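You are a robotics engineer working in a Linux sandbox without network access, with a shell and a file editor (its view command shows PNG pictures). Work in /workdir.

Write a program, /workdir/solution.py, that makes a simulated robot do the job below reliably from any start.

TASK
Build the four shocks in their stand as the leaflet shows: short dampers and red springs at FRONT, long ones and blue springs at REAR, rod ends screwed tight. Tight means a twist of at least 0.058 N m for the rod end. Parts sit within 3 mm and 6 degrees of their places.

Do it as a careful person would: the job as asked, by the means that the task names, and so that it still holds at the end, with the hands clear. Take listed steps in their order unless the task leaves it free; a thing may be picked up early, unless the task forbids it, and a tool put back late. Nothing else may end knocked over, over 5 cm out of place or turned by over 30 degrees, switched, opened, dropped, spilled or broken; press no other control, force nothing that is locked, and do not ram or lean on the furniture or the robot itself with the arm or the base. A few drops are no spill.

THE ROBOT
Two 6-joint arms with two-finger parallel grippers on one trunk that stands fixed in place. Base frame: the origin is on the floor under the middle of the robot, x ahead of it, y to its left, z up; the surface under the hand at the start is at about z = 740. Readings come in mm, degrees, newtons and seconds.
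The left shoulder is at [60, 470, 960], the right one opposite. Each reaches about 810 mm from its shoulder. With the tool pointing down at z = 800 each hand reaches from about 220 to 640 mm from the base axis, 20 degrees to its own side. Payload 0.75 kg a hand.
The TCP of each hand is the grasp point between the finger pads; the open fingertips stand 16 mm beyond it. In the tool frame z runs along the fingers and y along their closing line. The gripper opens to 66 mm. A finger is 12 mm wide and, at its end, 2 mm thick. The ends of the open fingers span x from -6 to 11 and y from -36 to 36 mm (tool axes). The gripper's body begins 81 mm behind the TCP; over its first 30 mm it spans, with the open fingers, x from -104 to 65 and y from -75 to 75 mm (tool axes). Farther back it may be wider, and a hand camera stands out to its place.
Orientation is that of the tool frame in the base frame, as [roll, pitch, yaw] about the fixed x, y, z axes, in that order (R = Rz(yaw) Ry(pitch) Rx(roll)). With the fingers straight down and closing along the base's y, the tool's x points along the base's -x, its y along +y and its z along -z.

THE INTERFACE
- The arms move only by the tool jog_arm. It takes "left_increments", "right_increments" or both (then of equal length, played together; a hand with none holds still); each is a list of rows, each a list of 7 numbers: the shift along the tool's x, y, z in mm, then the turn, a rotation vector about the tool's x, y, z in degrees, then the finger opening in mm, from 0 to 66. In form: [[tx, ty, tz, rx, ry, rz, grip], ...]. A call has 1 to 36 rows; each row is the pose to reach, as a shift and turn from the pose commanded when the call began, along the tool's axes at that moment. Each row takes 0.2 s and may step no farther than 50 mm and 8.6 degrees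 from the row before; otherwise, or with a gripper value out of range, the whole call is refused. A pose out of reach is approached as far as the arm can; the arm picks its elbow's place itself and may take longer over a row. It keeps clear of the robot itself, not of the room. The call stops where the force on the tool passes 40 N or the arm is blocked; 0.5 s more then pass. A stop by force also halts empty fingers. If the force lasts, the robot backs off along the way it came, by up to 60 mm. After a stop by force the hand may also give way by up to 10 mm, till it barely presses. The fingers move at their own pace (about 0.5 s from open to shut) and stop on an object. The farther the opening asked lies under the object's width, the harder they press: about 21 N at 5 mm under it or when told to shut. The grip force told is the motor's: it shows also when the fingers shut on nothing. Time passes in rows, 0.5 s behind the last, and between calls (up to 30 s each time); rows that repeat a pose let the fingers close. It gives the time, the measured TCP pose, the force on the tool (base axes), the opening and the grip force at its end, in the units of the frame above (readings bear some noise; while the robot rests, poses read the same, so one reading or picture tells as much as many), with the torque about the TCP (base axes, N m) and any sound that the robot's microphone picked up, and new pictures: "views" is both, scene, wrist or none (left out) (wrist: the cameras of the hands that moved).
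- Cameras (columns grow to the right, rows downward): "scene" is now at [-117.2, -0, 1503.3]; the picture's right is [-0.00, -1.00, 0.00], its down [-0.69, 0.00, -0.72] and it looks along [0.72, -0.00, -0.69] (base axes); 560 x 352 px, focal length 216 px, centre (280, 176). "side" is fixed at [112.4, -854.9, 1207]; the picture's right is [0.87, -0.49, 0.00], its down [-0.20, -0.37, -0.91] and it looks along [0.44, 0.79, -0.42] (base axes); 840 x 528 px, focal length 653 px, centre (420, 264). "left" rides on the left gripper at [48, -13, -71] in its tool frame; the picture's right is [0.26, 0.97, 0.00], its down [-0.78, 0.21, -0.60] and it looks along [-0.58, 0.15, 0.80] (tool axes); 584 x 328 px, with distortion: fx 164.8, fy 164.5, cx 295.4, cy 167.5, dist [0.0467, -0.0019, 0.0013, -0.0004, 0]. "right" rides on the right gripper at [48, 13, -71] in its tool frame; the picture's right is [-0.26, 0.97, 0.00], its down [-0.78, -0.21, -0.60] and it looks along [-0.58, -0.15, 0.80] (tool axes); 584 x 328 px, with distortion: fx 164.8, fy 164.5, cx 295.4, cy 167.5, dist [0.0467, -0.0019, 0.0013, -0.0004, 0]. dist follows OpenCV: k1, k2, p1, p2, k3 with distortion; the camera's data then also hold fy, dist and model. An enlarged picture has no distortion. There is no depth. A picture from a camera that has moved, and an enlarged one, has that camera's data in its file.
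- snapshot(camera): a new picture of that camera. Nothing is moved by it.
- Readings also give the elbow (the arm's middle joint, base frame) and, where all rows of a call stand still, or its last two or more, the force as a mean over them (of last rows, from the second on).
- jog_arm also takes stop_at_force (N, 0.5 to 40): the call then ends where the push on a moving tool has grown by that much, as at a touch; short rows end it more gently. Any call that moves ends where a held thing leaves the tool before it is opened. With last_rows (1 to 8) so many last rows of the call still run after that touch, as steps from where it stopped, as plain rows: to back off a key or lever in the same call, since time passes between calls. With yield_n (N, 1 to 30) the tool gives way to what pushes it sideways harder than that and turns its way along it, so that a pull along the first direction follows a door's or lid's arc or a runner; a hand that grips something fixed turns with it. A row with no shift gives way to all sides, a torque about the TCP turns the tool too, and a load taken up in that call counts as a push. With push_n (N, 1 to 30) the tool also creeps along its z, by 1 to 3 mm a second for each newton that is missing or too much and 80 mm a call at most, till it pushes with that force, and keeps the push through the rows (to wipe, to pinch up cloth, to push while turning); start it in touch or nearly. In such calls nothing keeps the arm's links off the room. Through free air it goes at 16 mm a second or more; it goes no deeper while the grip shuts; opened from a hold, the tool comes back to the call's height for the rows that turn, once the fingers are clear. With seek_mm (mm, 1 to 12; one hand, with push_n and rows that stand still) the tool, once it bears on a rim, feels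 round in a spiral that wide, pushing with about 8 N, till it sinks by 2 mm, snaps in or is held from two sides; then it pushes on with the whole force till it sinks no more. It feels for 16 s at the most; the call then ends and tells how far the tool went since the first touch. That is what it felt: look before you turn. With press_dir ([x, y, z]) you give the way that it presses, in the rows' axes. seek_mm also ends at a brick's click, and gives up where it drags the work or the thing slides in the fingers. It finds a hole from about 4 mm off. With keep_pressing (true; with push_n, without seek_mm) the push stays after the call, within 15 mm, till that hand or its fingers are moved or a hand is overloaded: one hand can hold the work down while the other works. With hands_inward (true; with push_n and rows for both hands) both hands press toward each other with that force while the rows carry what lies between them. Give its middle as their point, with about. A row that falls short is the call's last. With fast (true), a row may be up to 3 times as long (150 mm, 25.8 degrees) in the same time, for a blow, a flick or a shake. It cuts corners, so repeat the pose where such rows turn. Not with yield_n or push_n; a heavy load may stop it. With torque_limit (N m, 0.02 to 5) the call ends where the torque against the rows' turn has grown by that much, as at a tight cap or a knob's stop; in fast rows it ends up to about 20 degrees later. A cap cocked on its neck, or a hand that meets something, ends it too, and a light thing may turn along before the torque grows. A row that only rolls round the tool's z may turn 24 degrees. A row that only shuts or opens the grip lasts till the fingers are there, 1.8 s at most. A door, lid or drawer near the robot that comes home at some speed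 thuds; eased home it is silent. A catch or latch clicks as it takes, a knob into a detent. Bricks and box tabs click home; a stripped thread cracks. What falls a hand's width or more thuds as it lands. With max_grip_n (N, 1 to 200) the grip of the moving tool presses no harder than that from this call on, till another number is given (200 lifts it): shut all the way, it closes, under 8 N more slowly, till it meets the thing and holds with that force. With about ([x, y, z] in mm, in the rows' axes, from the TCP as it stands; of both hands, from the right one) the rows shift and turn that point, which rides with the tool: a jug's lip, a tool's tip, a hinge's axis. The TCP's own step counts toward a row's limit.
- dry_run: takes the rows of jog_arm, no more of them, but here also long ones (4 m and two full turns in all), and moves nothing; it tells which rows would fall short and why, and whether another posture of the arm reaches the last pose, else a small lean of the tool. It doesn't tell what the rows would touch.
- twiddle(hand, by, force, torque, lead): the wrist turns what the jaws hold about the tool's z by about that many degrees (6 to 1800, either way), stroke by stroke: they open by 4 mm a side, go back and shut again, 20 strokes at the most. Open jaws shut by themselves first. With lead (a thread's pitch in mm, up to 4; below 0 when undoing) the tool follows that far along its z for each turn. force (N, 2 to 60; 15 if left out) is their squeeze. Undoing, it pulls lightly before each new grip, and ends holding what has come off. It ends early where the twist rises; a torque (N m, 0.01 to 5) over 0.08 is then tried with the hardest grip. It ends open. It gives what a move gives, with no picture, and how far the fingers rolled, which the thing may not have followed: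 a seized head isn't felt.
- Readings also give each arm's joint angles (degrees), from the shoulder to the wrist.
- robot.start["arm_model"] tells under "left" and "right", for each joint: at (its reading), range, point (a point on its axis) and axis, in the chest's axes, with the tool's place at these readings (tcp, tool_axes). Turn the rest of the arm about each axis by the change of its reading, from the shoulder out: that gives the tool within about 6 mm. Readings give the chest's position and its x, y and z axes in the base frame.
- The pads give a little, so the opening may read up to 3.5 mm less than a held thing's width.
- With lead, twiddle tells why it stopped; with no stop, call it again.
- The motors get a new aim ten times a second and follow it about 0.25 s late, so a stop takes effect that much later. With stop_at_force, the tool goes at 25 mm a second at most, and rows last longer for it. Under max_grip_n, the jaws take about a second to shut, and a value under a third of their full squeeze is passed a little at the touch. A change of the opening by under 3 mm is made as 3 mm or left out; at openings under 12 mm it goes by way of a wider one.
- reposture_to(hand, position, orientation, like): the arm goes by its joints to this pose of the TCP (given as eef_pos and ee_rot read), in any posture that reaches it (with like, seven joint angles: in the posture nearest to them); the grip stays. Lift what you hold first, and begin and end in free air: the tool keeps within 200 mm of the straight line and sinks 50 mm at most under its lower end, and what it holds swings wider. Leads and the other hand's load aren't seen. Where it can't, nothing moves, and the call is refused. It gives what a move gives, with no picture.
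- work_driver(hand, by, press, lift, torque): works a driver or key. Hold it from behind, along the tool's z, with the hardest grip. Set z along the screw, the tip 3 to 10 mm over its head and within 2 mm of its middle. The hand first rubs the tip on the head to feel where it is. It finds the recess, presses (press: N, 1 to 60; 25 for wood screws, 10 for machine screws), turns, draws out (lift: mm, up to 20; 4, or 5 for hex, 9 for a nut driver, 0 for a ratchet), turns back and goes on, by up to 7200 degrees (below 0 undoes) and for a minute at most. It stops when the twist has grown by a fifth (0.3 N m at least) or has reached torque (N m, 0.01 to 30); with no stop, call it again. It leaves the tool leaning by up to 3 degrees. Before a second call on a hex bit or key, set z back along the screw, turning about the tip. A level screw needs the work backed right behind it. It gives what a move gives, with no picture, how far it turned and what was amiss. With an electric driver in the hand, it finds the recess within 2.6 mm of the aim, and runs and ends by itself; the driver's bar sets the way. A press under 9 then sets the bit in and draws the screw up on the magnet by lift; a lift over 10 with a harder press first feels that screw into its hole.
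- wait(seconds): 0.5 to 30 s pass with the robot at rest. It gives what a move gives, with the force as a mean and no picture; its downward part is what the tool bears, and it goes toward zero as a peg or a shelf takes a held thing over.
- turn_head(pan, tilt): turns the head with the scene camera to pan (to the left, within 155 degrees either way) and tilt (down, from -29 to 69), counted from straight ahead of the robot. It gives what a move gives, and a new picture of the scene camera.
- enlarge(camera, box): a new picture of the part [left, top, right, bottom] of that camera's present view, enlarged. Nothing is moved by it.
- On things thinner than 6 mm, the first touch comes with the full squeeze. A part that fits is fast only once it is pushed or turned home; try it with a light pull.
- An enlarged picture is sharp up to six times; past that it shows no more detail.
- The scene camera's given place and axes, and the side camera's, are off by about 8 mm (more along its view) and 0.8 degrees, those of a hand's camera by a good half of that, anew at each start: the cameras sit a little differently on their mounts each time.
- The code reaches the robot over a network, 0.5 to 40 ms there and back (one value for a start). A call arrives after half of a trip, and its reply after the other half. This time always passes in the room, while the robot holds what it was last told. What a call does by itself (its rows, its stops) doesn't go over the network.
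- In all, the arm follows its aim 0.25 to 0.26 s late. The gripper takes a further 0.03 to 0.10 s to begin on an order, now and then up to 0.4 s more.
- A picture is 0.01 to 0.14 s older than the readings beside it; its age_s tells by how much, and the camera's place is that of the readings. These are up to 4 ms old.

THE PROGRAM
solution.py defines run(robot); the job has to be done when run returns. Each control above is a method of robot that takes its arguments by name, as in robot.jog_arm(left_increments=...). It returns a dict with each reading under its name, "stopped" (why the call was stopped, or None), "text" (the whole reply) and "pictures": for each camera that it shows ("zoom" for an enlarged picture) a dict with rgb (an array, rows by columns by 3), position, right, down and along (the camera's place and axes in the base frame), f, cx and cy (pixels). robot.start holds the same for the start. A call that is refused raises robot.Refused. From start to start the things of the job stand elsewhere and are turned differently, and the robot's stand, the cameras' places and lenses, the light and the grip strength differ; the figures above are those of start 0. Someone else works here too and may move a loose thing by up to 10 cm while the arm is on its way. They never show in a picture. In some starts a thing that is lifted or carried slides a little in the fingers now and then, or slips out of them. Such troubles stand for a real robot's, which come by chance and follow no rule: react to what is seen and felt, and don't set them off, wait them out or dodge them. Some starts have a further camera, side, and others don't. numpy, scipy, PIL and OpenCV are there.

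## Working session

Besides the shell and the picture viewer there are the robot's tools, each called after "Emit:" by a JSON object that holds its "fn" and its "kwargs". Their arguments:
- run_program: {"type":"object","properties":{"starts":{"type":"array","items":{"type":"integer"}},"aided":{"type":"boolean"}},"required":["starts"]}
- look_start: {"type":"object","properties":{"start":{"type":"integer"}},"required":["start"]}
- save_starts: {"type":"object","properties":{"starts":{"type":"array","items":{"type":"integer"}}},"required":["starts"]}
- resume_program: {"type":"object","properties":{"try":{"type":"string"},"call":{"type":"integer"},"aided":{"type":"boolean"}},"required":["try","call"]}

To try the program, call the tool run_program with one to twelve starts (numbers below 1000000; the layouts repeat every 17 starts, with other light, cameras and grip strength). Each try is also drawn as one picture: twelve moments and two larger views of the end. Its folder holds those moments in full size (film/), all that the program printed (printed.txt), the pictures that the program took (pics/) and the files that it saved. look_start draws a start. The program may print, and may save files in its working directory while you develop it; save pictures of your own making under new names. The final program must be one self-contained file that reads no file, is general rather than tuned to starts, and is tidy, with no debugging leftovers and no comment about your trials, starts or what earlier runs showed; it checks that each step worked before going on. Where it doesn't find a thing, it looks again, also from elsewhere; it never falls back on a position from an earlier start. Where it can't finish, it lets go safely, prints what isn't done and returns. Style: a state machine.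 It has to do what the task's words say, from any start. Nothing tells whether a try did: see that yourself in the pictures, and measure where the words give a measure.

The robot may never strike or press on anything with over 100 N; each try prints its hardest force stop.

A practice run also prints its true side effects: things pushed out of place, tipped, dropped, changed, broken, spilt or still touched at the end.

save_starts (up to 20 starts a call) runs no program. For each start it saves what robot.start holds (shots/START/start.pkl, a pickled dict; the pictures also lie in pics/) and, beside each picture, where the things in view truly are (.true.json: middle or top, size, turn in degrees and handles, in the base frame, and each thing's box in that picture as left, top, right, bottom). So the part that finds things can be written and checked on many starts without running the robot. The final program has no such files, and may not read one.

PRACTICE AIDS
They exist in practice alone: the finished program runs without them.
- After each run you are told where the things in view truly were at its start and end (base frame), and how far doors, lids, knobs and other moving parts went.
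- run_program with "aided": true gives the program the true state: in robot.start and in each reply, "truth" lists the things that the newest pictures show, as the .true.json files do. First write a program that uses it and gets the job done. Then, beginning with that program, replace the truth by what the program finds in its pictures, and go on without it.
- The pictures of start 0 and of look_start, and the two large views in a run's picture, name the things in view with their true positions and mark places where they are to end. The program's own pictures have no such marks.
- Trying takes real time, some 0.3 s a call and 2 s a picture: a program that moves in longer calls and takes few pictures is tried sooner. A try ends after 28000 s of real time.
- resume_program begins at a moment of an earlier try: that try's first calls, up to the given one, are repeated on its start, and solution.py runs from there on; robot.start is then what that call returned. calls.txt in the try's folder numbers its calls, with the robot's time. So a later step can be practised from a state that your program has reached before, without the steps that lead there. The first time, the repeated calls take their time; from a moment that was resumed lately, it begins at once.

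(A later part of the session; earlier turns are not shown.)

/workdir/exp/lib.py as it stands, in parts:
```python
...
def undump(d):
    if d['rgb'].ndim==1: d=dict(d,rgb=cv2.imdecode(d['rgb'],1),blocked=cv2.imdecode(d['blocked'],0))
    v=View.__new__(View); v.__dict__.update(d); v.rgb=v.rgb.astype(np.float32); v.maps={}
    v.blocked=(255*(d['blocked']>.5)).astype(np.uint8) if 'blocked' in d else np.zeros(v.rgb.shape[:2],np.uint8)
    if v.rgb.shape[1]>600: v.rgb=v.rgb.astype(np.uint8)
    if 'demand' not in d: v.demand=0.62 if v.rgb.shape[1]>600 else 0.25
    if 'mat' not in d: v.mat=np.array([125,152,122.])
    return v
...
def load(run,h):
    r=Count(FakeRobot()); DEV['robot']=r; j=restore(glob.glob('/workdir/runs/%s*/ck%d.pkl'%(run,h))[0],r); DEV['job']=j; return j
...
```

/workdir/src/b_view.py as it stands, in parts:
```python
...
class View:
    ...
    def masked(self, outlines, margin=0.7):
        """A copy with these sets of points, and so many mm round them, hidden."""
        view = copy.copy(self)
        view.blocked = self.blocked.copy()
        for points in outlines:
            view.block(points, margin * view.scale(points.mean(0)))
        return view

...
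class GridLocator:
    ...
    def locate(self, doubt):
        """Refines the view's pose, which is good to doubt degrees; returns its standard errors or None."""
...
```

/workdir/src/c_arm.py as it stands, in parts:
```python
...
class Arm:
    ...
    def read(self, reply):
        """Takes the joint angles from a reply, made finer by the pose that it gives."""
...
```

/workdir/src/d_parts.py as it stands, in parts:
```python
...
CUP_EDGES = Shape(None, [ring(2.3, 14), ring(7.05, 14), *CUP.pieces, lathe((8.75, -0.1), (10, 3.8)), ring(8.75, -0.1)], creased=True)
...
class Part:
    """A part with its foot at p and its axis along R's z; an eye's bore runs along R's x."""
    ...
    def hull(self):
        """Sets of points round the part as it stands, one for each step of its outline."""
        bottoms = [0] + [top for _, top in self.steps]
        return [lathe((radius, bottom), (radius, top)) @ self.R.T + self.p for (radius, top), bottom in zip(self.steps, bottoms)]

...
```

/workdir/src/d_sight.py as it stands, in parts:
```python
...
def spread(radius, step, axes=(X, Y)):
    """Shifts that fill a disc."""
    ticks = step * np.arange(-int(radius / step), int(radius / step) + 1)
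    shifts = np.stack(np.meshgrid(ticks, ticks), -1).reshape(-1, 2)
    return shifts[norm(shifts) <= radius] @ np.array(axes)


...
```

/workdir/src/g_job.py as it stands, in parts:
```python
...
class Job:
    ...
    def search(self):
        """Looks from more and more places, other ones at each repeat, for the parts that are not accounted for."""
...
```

```bash
cd /workdir; cat > exp/c2.py <<'E'
exec(open('/workdir/exp/lib.py').read())
import re
rows=[]
for path in sorted(glob.glob('/workdir/runs/0[56][015]_start*/log.pkl')):
    run=path.split('/')[3]
    if run[:3] not in sys.argv[1:]: continue
    P=pickle.load(open(path,'rb'))[0]; L=open(path[:-7]+'notes.txt').read().split('\n')
    for i,l in enumerate(L):
        if not l.startswith('screwed'): continue
        k=max(j for j in range(i) if L[j].startswith('HOP')); hop=L[k]
        if 'turn' in hop or any(x.startswith('screwed') for x in L[k:i]): continue
        h=int(hop.split()[1]); first,lean=map(int,re.search(r'>(-?\d+)/(\d+)#',hop).groups()); total=90; prev=first-90
        for s in L[i+1].strip().split(' | '):
            a,b=map(int,s.split()[0].split('>')); total+=90*round((a-prev)/90)+prev-b; prev=b
        items=[v for k,v in P.items() if 'h%d seated'%h in k][:2]
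        if not items: continue
        p,R=items[-1][2]; end=Part('rod end',False,p,R)
        views=[undump(v[0]).masked(end.hull()) for v in items]
        q,S,score,share=locate(views,CUP_EDGES,[(p-13.8*R[:,2],R)],spread(7,1.0),[2,2,1,3,3,0.1],9)
        z=float(re.search(r',(-?[\d.]+)\)',[x for x in L[i:] if x.startswith('seated')][0]).group(1))
        rows.append((total,'%d %s%s/%d %.2f %.1f'%(total,run[1:3]+run[-2:],hop.split('#')[1][0].join('#'+hop.split()[3][0]),lean,(p-q-14*S[:,2])@R[:,2],z)))
print(' | '.join(r for _,r in sorted(rows)))
E
python3 exp/c2.py 060; python3 exp/c2.py 055 051
```

```text
1172 6071#1L/45 1.91 1.9 | 1620 6068#1L/40 0.99 1.1 | 1820 6069#2R/45 0.47 0.7 | 1979 6077#2R/45 0.28 0.5 | 1980 6080#2R/30 0.02 0.1 | 2155 6071#0L/35 -0.13 -0.1 | 2160 6068#0L/35 0.11 0.3 | 2172 6080#1L/35 -0.16 -0.3 | 2183 6070#3R/35 -0.11 -0.2 | 2191 6069#3R/30 -0.05 -0.2 | 2195 6069#1L/25 0.04 0.1 | 2199 6068#2R/25 -0.02 -0.2 | 2200 6077#1L/25 0.29 0.2 | 2204 6083#0L/30 0.26 0.6 | 2206 6068#3R/20 -0.26 -0.5 | 2206 6083#3R/20 0.04 -0.1 | 2207 6077#3R/35 -0.16 -0.4 | 2208 6077#0L/20 -0.09 -0.2 | 2211 6071#3R/30 -0.16 -0.5 | 2212 6080#3R/25 -0.14 -0.3 | 2212 6083#2R/25 -0.04 -0.1 | 2213 6084#0L/25 -0.17 -0.3 | 2214 6080#0L/25 -0.38 -0.3 | 2216 6070#0L/25 -0.03 -0.2 | 2221 6070#1L/25 0.05 -0.1 | 2225 6084#3R/20 -0.10 -0.4 | 2232 6084#1L/35 -0.11 -0.1 | 2234 6083#1R/25 0.02 0.1 | 2234 6084#2R/25 0.08 -0.2 | 2238 6069#0L/25 -0.19 -0.4
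2184 5148#1L/35 -0.04 0.2 | 2205 5558#3R/30 -0.12 -0.3 | 2211 5540#0L/20 -0.14 -0.3 | 2212 5551#2R/25 -0.09 0.1 | 2217 5145#1R/25 0.16 0.0 | 2218 5145#3R/15 -0.15 -0.5 | 2218 5148#3R/25 -0.15 -0.5 | 2219 5540#3R/25 -0.18 -0.5 | 2219 5550#0L/25 -0.05 -0.2 | 2231 5555#3R/30 -0.10 0.0 | 2231 5556#3R/40 0.04 0.2 | 2232 5540#1L/35 0.05 0.1 | 2232 5558#0L/25 -0.26 -0.2 | 2236 5145#2R/25 -0.10 -0.3 | 2237 5137#3R/30 -0.18 -0.3 | 2238 5148#0L/25 1.27 -1.6 | 2243 5559#1L/25 0.06 0.1 | 2249 5150#3R/20 -0.21 -0.5 | 2250 5551#3R/20 -0.64 -0.5 | 2250 5555#0L/25 0.00 0.1 | 2256 5555#2L/35 -0.71 -0.5 | 2256 5556#2L/25 -0.04 -0.1 | 2257 5140#3R/25 -0.09 -0.4 | 2257 5550#2R/25 -0.13 -0.4 | 2257 5556#0L/20 -0.15 -0.4 | 2257 5558#1L/25 -0.02 0.1 | 2259 5140#0L/20 0.06 -0.0 | 2259 5140#2R/35 -0.00 0.0 | 2259 5150#2R/25 -0.23 -0.3 | 2260 5540#2R/35 0.31 0.2 | 2260 5550#1L/30 -0.14 0.1 | 2260 5559#0L/25 -0.35 -0.1 | 2263 5551#0L/35 -0.05 0.6 | 2266 5558#2L/35 -0.23 -0.1 | 2268 5147#3R/25 -0.20 -0.4 | 2268 5550#3R/20 -0.24 -0.5 | 2268 5559#3R/35 -0.25 0.2 | 2269 5556#1L/20 -0.03 -0.2 | 2270 5147#0L/25 -0.16 -0.2 | 2270 5559#2L/35 -0.09 0.0 | 2274 5147#2R/35 -0.16 -0.0 | 2280 5144#0L/20 -0.16 -0.4 | 2281 5144#1L/25 -0.13 -0.2 | 2281 5144#3R/35 -0.07 -0.3 | 2281 5150#0L/25 -0.06 -0.2 | 2288 5147#1L/35 0.03 0.3 | 2300 5148#2R/35 -0.24 -0.3 | 2301 5137#2R/40 -0.16 -0.1 | 2307 5144#2L/35 -0.12 -0.1 | 2326 5137#1L/45 -0.23 -0.2 | 2349 5150#1L/35 -0.10 -0.1 | 2353 5145#0L/35 0.11 0.2 | 2448 5555#1L/25 0.18 -0.4 | 2494 5137#0L/35 -0.14 -0.0
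```

```bash
cd /workdir; wc -l src/*.py; cat dev/opt.py; cat src/g_job.py
```

```text
   100 src/a_geom.py
   253 src/b_view.py
   476 src/c_arm.py
   253 src/d_parts.py
   151 src/d_sight.py
   214 src/e_bench.py
   317 src/f_plan.py
   491 src/g_job.py
  2255 total
UNTIL=999


# ---------------------------------------------------------------- the job

# Hand poses as x, distance to the hand's own side, z, azimuth and lean.
CALIBRATION_POSES = [(330, 330, 200, 20, 0), (330, 330, 185, -60, 0), (330, 330, 185, 100, 0), (300, 80, 185, 55, 0),
                     (400, 50, 185, 50, 35), (380, 150, 185, 85, 30), (400, 300, 185, -15, 30), (430, 420, 185, 10, 25),
                     (400, 420, 185, 10, -20), (520, 100, 185, 40, 20)]
LOOKOUTS = np.array([(190, 280, 430, 8, 26), (270, 170, 380, 5, 8), (400, 430, 370, 45, 25), (300, 250, 380, 0, -20),
                     (440, 150, 330, 15, 22)])
LOOKOUT_SHIFT = np.array([(20, 60, -20, -15, -13), (90, -10, -20, 10, 8), (60, 20, -20, 20, -5), (30, -50, -10, 10, 0),
                          (40, 60, -10, -10, 0)])
TIGHTENING = 0.09    # N m: what the task asks for, and twice the reading's scatter
PITCH, THREAD_TRAVEL = 0.7, 4.9
MOST_HOPS, MOST_TROUBLES = 90, 20


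def station_pose(arm, station):
    x, y, z, facing, lean = station
    return np.array([x, -arm.mirror * y, z], float), attitude(arm.mirror * facing, lean)


class Job:
    """The state machine: each state is a method that returns the next state."""

    def __init__(self, robot):
        self.robot, self.bench = robot, Bench()
        self.arms = [Arm(robot, "right"), Arm(robot, "left")]
        self.sketches, self.failed = [], []
        self.hop, self.askew = None, [False] * len(SLOT_PLACES)
        self.hops = self.troubles = self.lost = self.searches = 0

    def run(self, state):
        while state:
            try:
                state = state()
            except (Trouble, self.robot.Refused) as trouble:
                note("TROUBLE", state.__name__, trouble)
                self.troubles += 1
                state = self.recover if self.troubles < MOST_TROUBLES + 5 else None
        self.report()

    # --- getting about

    def other(self, arm):
        return self.arms[arm is self.arms[0]]

    def ceiling(self):
        return 168.0 if self.bench.stand is None else self.bench.obstacles().ceiling()

    def planner(self):
        return Planner(self.arms, self.bench, self.failed)

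    def travel(self, arm, p, R, grip=None):
        """Goes up, over everything, and ends at this pose or straight over it."""
        ceiling = self.ceiling()
        arm.rise(ceiling)
        near(arm.berth(self.other(arm), arm.over(p, R, ceiling), R))
        arm.swing(arm.over(p, R, ceiling), R, ceiling, Obstacles([], self.bench.leaflet), grip)

    def go_to(self, arm, station, grip=None):
        p, R = station_pose(arm, station)
        if norm(arm.pose()[0] - p) > 20:
            self.travel(arm, p, R, grip)

    def park(self, arm):
        self.go_to(arm, LOOKOUTS[0], 0)

    def park_both(self):
        """Parks the arms, first the one whose way keeps farther from the other."""
        for arm in sorted(self.arms, key=lambda arm: -arm.berth(self.other(arm), *station_pose(arm, LOOKOUTS[0]))):
            self.park(arm)

    def watch(self, arm, point):
        """Sends the other hand to where its camera sees the point from the side; returns the hands that see it."""
        watcher, obstacles = self.other(arm), self.bench.obstacles()
        distance, facing = (a.ravel() for a in np.meshgrid([150.0, 200.0, 260.0], SPINS))
        R = attitude(facing, 35)
        p = np.r_[point[:2], max(self.ceiling() + 18, 175)] - distance[:, None] * heading(facing)
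        cost = posture_cost(watcher, p, R) + ((np.abs(wrap(facing - azimuth(arm.pose()[1]))) - 90) / 15) ** 2 + distance / 30
        busy = cKDTree(arm.body(arm.q))
        for k in np.flatnonzero(cost < NEVER):
            hand, camera = gripper_points(66) @ R[k].T + p[k], p[k] + R[k] @ watcher.camera_seat[0]
            ray = point + 8 * Z + np.arange(28, norm(camera - point), 6)[:, None] * unit(camera - point)
            room = busy.query(np.r_[hand, watcher.links(watcher.joints(p[k], R[k]))])[0].min()
            cost[k] += NEVER * (room < 70 or obstacles.clearance(hand) < 10) + 20 * ramp(room, 110, 70) + 30 * ramp(obstacles.clearance(ray), 8, 0)
        for k in np.argsort(cost)[:min((cost < NEVER).sum(), 16)]:
            if watcher.berth(arm, p[k], R[k]) > 55:
                note("watch", facing[k], distance[k], cost[k], cost[k] - cost.min())
                self.travel(watcher, p[k], R[k], 66)
                return [arm, watcher]
        return [arm]

    # --- measuring

    def close_up(self, arm, points, margin, *shown):
        """An enlarged view of these points, with the parts that may confuse it hidden."""
        view = arm.zoom(arm.look(), points, margin)
        p, R = self.other(arm).pose()
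        outlines = [finger @ R.T + p for finger in finger_points(self.other(arm).gap)]
        outlines += [piece for part in self.bench.loose + self.bench.mounted() if part not in shown for piece in part.hull()]
        return view.masked([piece for piece in outlines if view.inside(view.project(piece)).any()])

    def sight(self, arm, part):
        """Measures a resting part from close by."""
        view = self.close_up(arm, part.ends(), 24, part)
        middle, before = part.at(part.middle), part.R
        score, share = self.bench.refine([view], part, 12.0)
        part.R = max(part.R @ rot_z(np.arange(0, 360, 1 if part.round else 180)), key=lambda R: np.sum(R * before))
        note("sight", score, share, part.at(part.middle) - middle, rotvec(part.R @ before.T))
        keep("sight", view, part.detail(), part.p, part.R)
        return score > 0.5 and share > 0.45

    def gauge(self, eyes, entry):
        """Measures how the part sits in the hand, against the stand or cup that it is to meet at entry."""
        arm, part, slot = self.hop.arm, self.hop.part, self.hop.slot
        shock = [] if slot is None else self.bench.shocks[slot]
        guide = [] if slot is None else {"damper": STAND, "rod end": [CUP_EDGES]}.get(part.kind, [])
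        guide_p, guide_R = (shock[-1].p, shock[-1].R) if shock else self.bench.stand
        p, R = arm.pose()
        points = [entry, p + R @ part.seat[0], p + R @ PAD]
        points += [guide_p + 4 * Z] if guide == [CUP_EDGES] else [guide_p + np.sign(SLOT_PLACES[slot]) * 50 * guide_R[:, 1]] if guide else []
        views = [self.close_up(eye, points, 14, *shock) for eye in eyes]
        p, R = arm.pose()
        part.p, part.R = p + R @ part.seat[0], R @ part.seat[1]
        for view in views if guide else []:
            ray = unit(guide_p - view.p)
            across = unit(np.cross(Z, ray))
            frame = np.array([across, np.cross(ray, across), ray]).T
            seen, _, share = fit([view.masked(part.hull(), 2)], guide, guide_p, guide_R, [2, 2, 0.3, 0.01, 0.01, 0.01], frame=frame)
            view.p = view.p - (seen - guide_p) * (share > 0.3)
            note(" guide", share, (seen - guide_p) @ frame)
            keep("guide", view, guide[-1], guide_p, guide_R)
        if guide == STAND:
            views = [view.masked([piece @ guide_R.T + guide_p for piece in STAND[2].pieces], 0.3) for view in views]
        shape, pads = part.detail(held=True), p + R @ PAD
        poses = [(pads + turn @ (part.p - pads), turn @ part.R) for turn in rot(np.arange(-24.0, 25.0, 6.0)[:, None] * R[:, 1])]
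        found_p, found_R, score, share = locate(views, shape, poses, spread(8, 1.0, (R[:, 0], R[:, 2])), [3, 3, 3, 5, 5, 0.1 if part.round else 8],
                                                part.waist, [-20, -7, 7, 20] if part.kind == "damper" else [0])
        note("gauge", score, share, found_p - part.p, rotvec(found_R @ part.R.T))
        for view in views: keep("held", view, shape, found_p, found_R)
        if share < 0.5:
            raise Trouble(f"the {part} does not show between the fingers")
        part.p, part.R, part.seat = found_p, found_R, (R.T @ (found_p - p), R.T @ found_R)

    # --- states

    def calibrate(self):
        """Fits each arm's model to where its camera finds itself over the mat's grid."""
        for arm in self.arms:
            arm.anchor(arm.joints(np.array([300, -arm.mirror * 330, 280.0]), attitude(0, 0)))
        for arm in self.arms:
            arm.calibration[12:15] = self.arms[0].calibration[12:15]
            for station in CALIBRATION_POSES:
                self.travel(arm, *station_pose(arm, station))
                view = arm.look(9.0 if not arm.sightings else 4.5 if len(arm.sightings) < 3 else 3.0)
                if view.errors is not None:
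                    arm.sightings.append((arm.q, view.p, view.R, view.errors))
                    self.sketches.append(view)
                    arm.calibrate()
            note("calibrated", len(arm.sightings), arm.calibration[:6], arm.calibration[12:15])
            self.park(arm)
        self.bench.deck = [Slab(np.mean([arm.calibration[12:15] for arm in self.arms], 0), 0, (190, 620), 96)]
        return self.search

    def survey(self):
        """Checks that the parts are still where they were."""
        self.park_both()
        changed = self.bench.lacking() > self.lost or self.bench.gone([arm.look() for arm in self.arms])
        return self.search if changed else self.choose

    def search(self):
        """Looks from more and more places, other ones at each repeat, for the parts that are not accounted for."""
        bench, views = self.bench, []
        for lookout, least in zip(LOOKOUTS + self.searches * LOOKOUT_SHIFT, (0.8, 0.7, 0.55, 0.55, 0.48)):
            for arm in self.arms:
                self.go_to(arm, lookout, 0)
            views += [arm.panorama() for arm in self.arms]
            if bench.stand is None:
                bench.find_stand(views)
                if bench.stand is None:
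                    continue
                bench.find_table(views + self.sketches)
                self.sketches = []
            bench.find_boards(views)
            note("gone", [str(part) for part in bench.gone(views)])
            bench.forget(bench.gone(views))
            bench.find_mounted(views)
            while bench.lacking() and bench.find_parts(views, least):
                pass
            if not bench.lacking():
                break
        note("search", len(views), [(str(part), count) for part, count in bench.missing()])
        shot(self, views)
        self.lost = bench.lacking()
        self.park_both()
        return self.choose

    def choose(self):
        """Takes up the leaflet's steps in their order."""
        bench = self.bench
        checkpoint(self)
        self.hops += 1
        if all(bench.tight) or self.hops > MOST_HOPS or self.troubles > MOST_TROUBLES:
            return self.finish
        slack = [slot for slot, shock in enumerate(bench.shocks) if len(shock) == len(KINDS) and not bench.tight[slot]]
        if slack:
            self.hop = self.planner().turning(slack[0])
            note("HOP turn", self.hops, describe(self.hop))
            return self.inspect
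        self.hop = bench.stand and self.planner().next_hop(KINDS[min(map(len, bench.shocks))])
        if self.hop:
            note("HOP", self.hops, describe(self.hop))
            self.searches = 0
            return self.pick
        self.searches += 1
        bench.forget_loose()
        return self.search if self.searches < 3 else self.finish

    def pick(self):
        """Goes over the part, measures it and comes down to it."""
        hop, bench = self.hop, self.bench
        arm, part, waist, opening = hop.arm, hop.part, hop.waist(), hop.opening()
        (p, R), access = hop.grasp_pose(), self.planner().access(hop)
        hover = (np.concatenate(part.hull())[:, 2].max() - part.at(waist)[2] + 24) * Z
        steeply = part.upright() and part.height > 50 and leaning(R) > 30
        if steeply:
            steep = attitude(azimuth(R), 25)
            self.travel(arm, p + arm.lengths[2] * (steep - R)[:, 2] * [1, 1, 0], steep, opening)
        else:
            self.travel(arm, p, R, opening)
            arm.move(p + hover, R)
        if not self.sight(arm, part):
            bench.forget_loose()
            raise Trouble(f"the {part} is not where it was")
        (planned_p, planned_R), (p, R) = (p, R), hop.grasp_pose()
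        if norm(p - planned_p) > 8 or norm(rotvec(R @ planned_R.T)) > 14:
            self.failed.append((part.at(part.middle), planned_R))
            return self.choose
        if self.planner().access(hop) > access + 5:
            return self.choose
        if steeply:
            self.travel(arm, p, R)
            arm.look()
        arm.settle(p + 0.6 * hover, R, 2.0, 2)
        error = arm.settle(p, R, 0.9, 4)
        note("reach", error)
        if error > 3.5:
            bench.forget_loose()
            raise Trouble(f"something is in the way of the {part}")
        return self.push if isinstance(hop, Nudge) else self.grip

    def push(self):
        """Pushes the part out into the open; the search then finds how it has come to lie."""
        arm, way, (p, R) = self.hop.arm, self.hop.way(), self.hop.grasp_pose()
        self.bench.loose.remove(self.hop.part)
        arm.move(p + (NUDGE + 4) * way, R, step=4.0, free=False)
        arm.move(p + (NUDGE - 2) * way + 3 * Z, R, free=False)
        arm.rise(self.ceiling())
        return self.survey

    def grip(self):
        """Shuts the fingers on the part and checks by their gap that they have it."""
        hop, bench = self.hop, self.bench
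        arm, part, waist, (p, R) = hop.arm, hop.part, hop.waist(), hop.arm.pose()
        gap, by_faces = arm.squeeze(0), abs(hop.grasp[0, 1]) > 0.7
        gaps = [(5.5, 14.6), (21, 25.5)] if hop.pinch else [part.gaps] if part.kind != "rod end" else [(5.5, 10.5) if by_faces else (11, 14.6)]
        note("grip", gap)
        bench.loose.remove(part)
        if not any(low < gap < high for low, high in gaps):
            arm.squeeze(hop.opening())
            raise Trouble(f"the fingers did not close on the {part}")
        arm.held, part.seat = part, ((part.at(waist) - p) @ R * [1, 0, 1] - waist * hop.grasp[2], hop.grasp.T)
        return self.carry

    def carry(self):
        arm, part, goal = self.hop.arm, self.hop.part, self.hop.goal
        R, gap = goal.R @ self.hop.grasp, arm.gap
        self.travel(arm, goal.p - R @ part.seat[0], R)
        note("carried", arm.gap)
        if arm.gap < min(gap - 2, 5):
            raise Trouble(f"the {part} has left the fingers")
        return self.place if goal.upright() and not self.hop.pinch else self.lay_down

    def lay_down(self):
        """Lays the part on the mat; the search then finds how it has come to lie."""
        arm, part, goal = self.hop.arm, self.hop.part, self.hop.goal
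        waist = self.hop.waist()
        R, point = goal.R @ self.hop.grasp, part.seat[0] + waist * part.seat[1][:, 2]
        depth = arm.lower(point, goal.at(waist), R, 1.0)
        note("laid", depth)
        self.let_go(arm, self.hop.opening())
        return self.survey

    def place(self):
        """Lowers the part upright onto the mat, into its slot, or onto its shock."""
        arm, part, goal, slot = self.hop.arm, self.hop.part, self.hop.goal, self.hop.slot
        # Height over the goal at which the part meets what takes it, and the least and most that it has to go on from there.
        height, least, most = (0.0, -2.0, 1.5) if slot is None else {
            "damper": (TAB, 12.0, 15.7), "spring": (part.neck - 34, part.neck - 39, part.neck - 36),
            "cup": (20.0, 10.5, 12.0), "rod end": (6.2, 0.5, 3.0)}[part.kind]
        entry, eyes, lead = goal.p + height * Z, None, 0.0
        hover = (44 if part.kind == "spring" and slot is not None else 18) * Z
        R = goal.R @ self.hop.grasp
        for _ in range(6):
            arm.move(entry + hover - R @ part.seat[0], R)
            eyes = eyes or self.watch(arm, entry)
            for _ in range(2):
                self.gauge(eyes, entry)
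                R = turn_between(part.R[:, 2], Z) @ arm.pose()[1]
                if part.kind == "damper":
                    R = rot_z(wrap(azimuth(goal.R) - azimuth(R @ part.seat[1]), 180)) @ R
                else:
                    R = min(rot_z(np.array([0.0, -8, 8, -16, 16])) @ R,
                            key=lambda R: posture_cost(arm, entry + hover - R @ part.seat[0], R) >= NEVER)
                if norm(rotvec(R @ arm.pose()[1].T)) < 7:
                    break
                arm.move(entry + hover - R @ part.seat[0], R)
            if posture_cost(arm, goal.p - R @ part.seat[0], R) >= NEVER:
                raise Trouble(f"the {part} has slid too far in the fingers")
            depth = arm.lower(part.seat[0], entry, R, min(most, 21), lead)
            lead -= 0.6 * np.clip(dot(arm.spot(part.seat[0]) - entry, heading(arm.q[0])), -5, 3)
            if part.kind == "damper" and 0.8 < depth < least:
                depth = arm.coax(part.seat[0], entry, R, most)
            if most > 21 and depth > 19:
                arm.move(entry - most * Z - R @ part.seat[0], R, free=False)
                depth = (entry - arm.spot(part.seat[0]))[2]
            note("depth", depth, traced())
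            for eye in eyes[1:]: keep("down", eye.zoom(eye.look(), [entry, entry + 15 * Z], 15))
            if slot is not None and part.kind == "rod end":
                if least < depth < most:
                    return self.start_thread
            elif depth > least:
                return self.release
        raise Trouble(f"the {part} does not go home")

    def let_go(self, arm, opening):
        """Opens as wide as there is room for, which frees a fingertip that has caught between coils, and lifts the hand."""
        arm.relax()
        (p, R), obstacles, openings = arm.pose(), self.bench.obstacles(arm.held), opening + np.array([0, 4, 8, 12])
        room = np.array([obstacles.room(p[None], R[None], gap, min(arm.held.floor(), STAND_TOP))[0] for gap in openings])
        arm.squeeze(openings[room >= min(room[0], 2.0)].max())
        note("open", arm.gap)
        arm.held = None
        arm.rise(self.ceiling())

    def release(self):
        """Opens the fingers and measures how the part has come to stand."""
        bench, (_, arm, part, _, goal, slot, _) = self.bench, self.hop
        part.p, part.R = goal.p, goal.R
        bench.loose.append(part)
        self.let_go(arm, part.opening)
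        shock = [] if slot is None else bench.shocks[slot]
        views = [self.close_up(eye, part.ends(), 16, part, *shock) for eye in self.arms if norm(eye.pose()[0] - part.p) < 350]
        shifts = np.concatenate([spread(3, 1.0) + z * Z for z in range(-2, 12)])
        p, R, score, share = locate(views, part.detail(), [(part.p, part.R)], shifts, [2, 2, 3, 3, 3, 20 * (part.kind == "rod end") + 0.1], part.middle)
        offset = p + part.middle * R[:, 2] - part.at(part.middle)
        note("check", score, share, offset, rotvec(R @ part.R.T))
        for view in views: keep("check", view, part.detail(), p, R)
        if score < 0.35 or share < 0.4:
            bench.loose.remove(part)
        elif slot is None:
            part.p = part.p + offset * [1, 1, 0]
        elif offset[2] > 2.0:
            part.p = part.p + offset
        elif slot in bench.wanting(part):
            bench.loose.remove(part)
            shock.append(part)
        return self.survey

    def start_thread(self):
        """Gives the rod end its first turn, in the grip that brought it."""
        _, arm, part, grasp, goal, slot, _ = self.hop
        arm.relax()
        self.park(self.other(arm))
        eye, pad = goal.at(part.waist + THREAD_TRAVEL), part.seat[0] + part.waist * part.seat[1][:, 2]
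        R = arm.pose()[1]
        arm.glide(arm.cone(eye - 5 * Z, pad, R, wrap(azimuth(goal.R @ grasp) - azimuth(R)) - STROKE), dwell=1, free=False)
        offset = arm.spot(pad) - eye
        note("first", offset, arm.gap)
        if offset[2] < -3.2:
            raise Trouble("the rod end has slipped off the rod")
        part.p, part.R = goal.p + THREAD_TRAVEL * Z, rot_z(azimuth(arm.pose()[1]))
        self.bench.shocks[slot].append(part)
        arm.squeeze(part.opening)
        arm.held = None
        return self.screw

    def screw(self):
        """Turns the rod end stroke by stroke, the hand swinging round the rod, till two grips in a row meet the twist."""
        _, arm, part, grasp, goal, slot, _ = self.hop
        last, lean = azimuth(goal.R @ grasp) - STROKE, leaning(goal.R @ grasp)
        met, idle, latest = 0, [], []
        now = last - 15 + (azimuth(part.R) - last + 15) % 90
        self.park(self.other(arm))
        for stroke in range(48):
            eye = part.at(part.waist)
            start = now + 9 if met else now + 92 if now < last + 6 else now + 2
            R = attitude(start, lean)
            if norm(arm.spot(PAD) - eye) > 15:
                self.travel(arm, eye - R @ PAD, R, part.opening)
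                arm.move(eye + 20 * Z - R @ PAD, R)
            else:
                arm.glide(arm.cone(eye, PAD, attitude(now, lean), start - now), dwell=2)
            error = arm.settle(eye - R @ PAD, R, 1.8, 3)
            gap = arm.squeeze(0)
            if gap < 4:
                raise Trouble("the rod end is not between the fingers")
            height = max(part.p[2] - goal.p[2], 0.0)
            path = arm.cone(goal.at(part.waist + height - 4), PAD, R, min(last - start, -22 * met), 4.0 if met else 7.0)
            tight, felt = arm.turn(path, 1 if met or height < 2.2 else len(path), TIGHTENING, idle)
            if not tight:
                idle, latest = idle + latest, felt
            now = last + wrap(azimuth(arm.pose()[1]) - last)
            stroked(arm, start, now, error, gap, tight)
            part.p = goal.at(height - PITCH * (start - now - 4) / 360)
            met = met + 1 if tight and start - now < 40 else int(tight)
            arm.squeeze(part.opening)
            if met == 2:
                break
        note("screwed", stroke, met, strokes())
        arm.relax()
        self.bench.tight[slot] = met == 2
        return self.inspect

    def inspect(self):
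        """Measures the rod end on its rod: it has to be down on its cup, to have met the twist there, and to stand upright."""
        bench, (_, arm, part, grasp, goal, slot, _) = self.bench, self.hop
        R = rot_z(-STROKE / 2) @ goal.R @ grasp
        self.travel(arm, goal.at(part.waist) - R @ PAD, R, 40)
        eyes, foot, spins = self.watch(arm, goal.p), bench.slot(slot), part.rests()[0][1]
        points = [goal.p - 12 * Z, goal.at(part.height + THREAD_TRAVEL)]
        offset = None
        for margin, reach in ((12, 2.0), (12, 2.0), (32, 5.0)):
            self.robot.wait(seconds=8.0 if offset is not None else 2.0)
            views = [self.close_up(eye, points, margin, *bench.shocks[slot]) for eye in eyes]
            shifts = np.concatenate([spread(reach, 0.3 * reach + 0.4) + z * Z for z in range(-1, 8)])
            poses = [(foot + tilt @ (goal.p - foot), tilt @ spin) for tilt in rot(spread(12.1 * (reach > 2), 4.0)) for spin in spins]
            p, R, score, share = locate(views, part.shape, poses, shifts, [2, 2, 3, 2, 2, 15], 12)
            offset = p + 12 * R[:, 2] - goal.at(12)
            note("seated", score, share, offset, angle(R[:, 2], Z))
            for view in views: keep("seated", view, part.shape, p, R)
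            if score > 0.75 and share > 0.6 and norm(offset[:2]) < 2:
                break
        if score < 0.45:
            bench.forget([part])
            return self.survey
        part.p, part.R = goal.p + offset, rot_z(azimuth(R))
        cup = bench.shocks[slot][-2]
        views = [view.masked(part.moved(p, R).hull()) for view in views]
        cup_p, cup_R, score, _ = locate(views, CUP_EDGES, [(p - cup.height * R[:, 2], R)], spread(7, 1.0), [2, 2, 1, 3, 3, 0.1], cup.middle)
        note("cupoff", score, norm((cup.moved(cup_p, cup_R).at(cup.height) - p)[:2]))
        self.askew[slot] = score > 0.6 and norm((cup.moved(cup_p, cup_R).at(cup.height) - p)[:2]) > 3
        bench.tight[slot] &= offset[2] < 1.2 and norm(offset) < 3
        self.hops += not bench.tight[slot]
        return self.survey if bench.tight[slot] or self.hops > MOST_HOPS else self.screw

    def recover(self):
        """Frees the hands after trouble: what they still hold goes back onto the mat."""
        if self.hop:
            place = self.hop.goal if self.hop.arm.held else self.hop.part
            self.failed.append((place.at(place.middle), place.R @ self.hop.grasp))
        for arm in self.arms:
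            if not arm.held or arm.gap < 4:
                arm.held = None
                arm.squeeze(max(arm.grip, arm.gap + 12 * (arm.gap < 30)))
            arm.regain()
        for arm in self.arms:
            if arm.held:
                self.park(self.other(arm))
                self.hop = self.planner().put_away(arm)
                note("HOP away", describe(self.hop))
                return self.carry
        return self.survey

    def finish(self):
        self.park_both()
        return None

    def report(self):
        for index, shock in enumerate(self.bench.shocks):
            lacking = KINDS[len(shock):] or ["tightening"] * (not self.bench.tight[index])
            if lacking:
                print(f"Not done: shock {index + 1} from the front lacks its {', '.join(lacking)}.")
            if self.askew[index]:
                print(f"Not done: the cup of shock {index + 1} from the front is jammed off its seat.")


def run(robot):
    job = Job(robot)
    job.run(job.calibrate)
```

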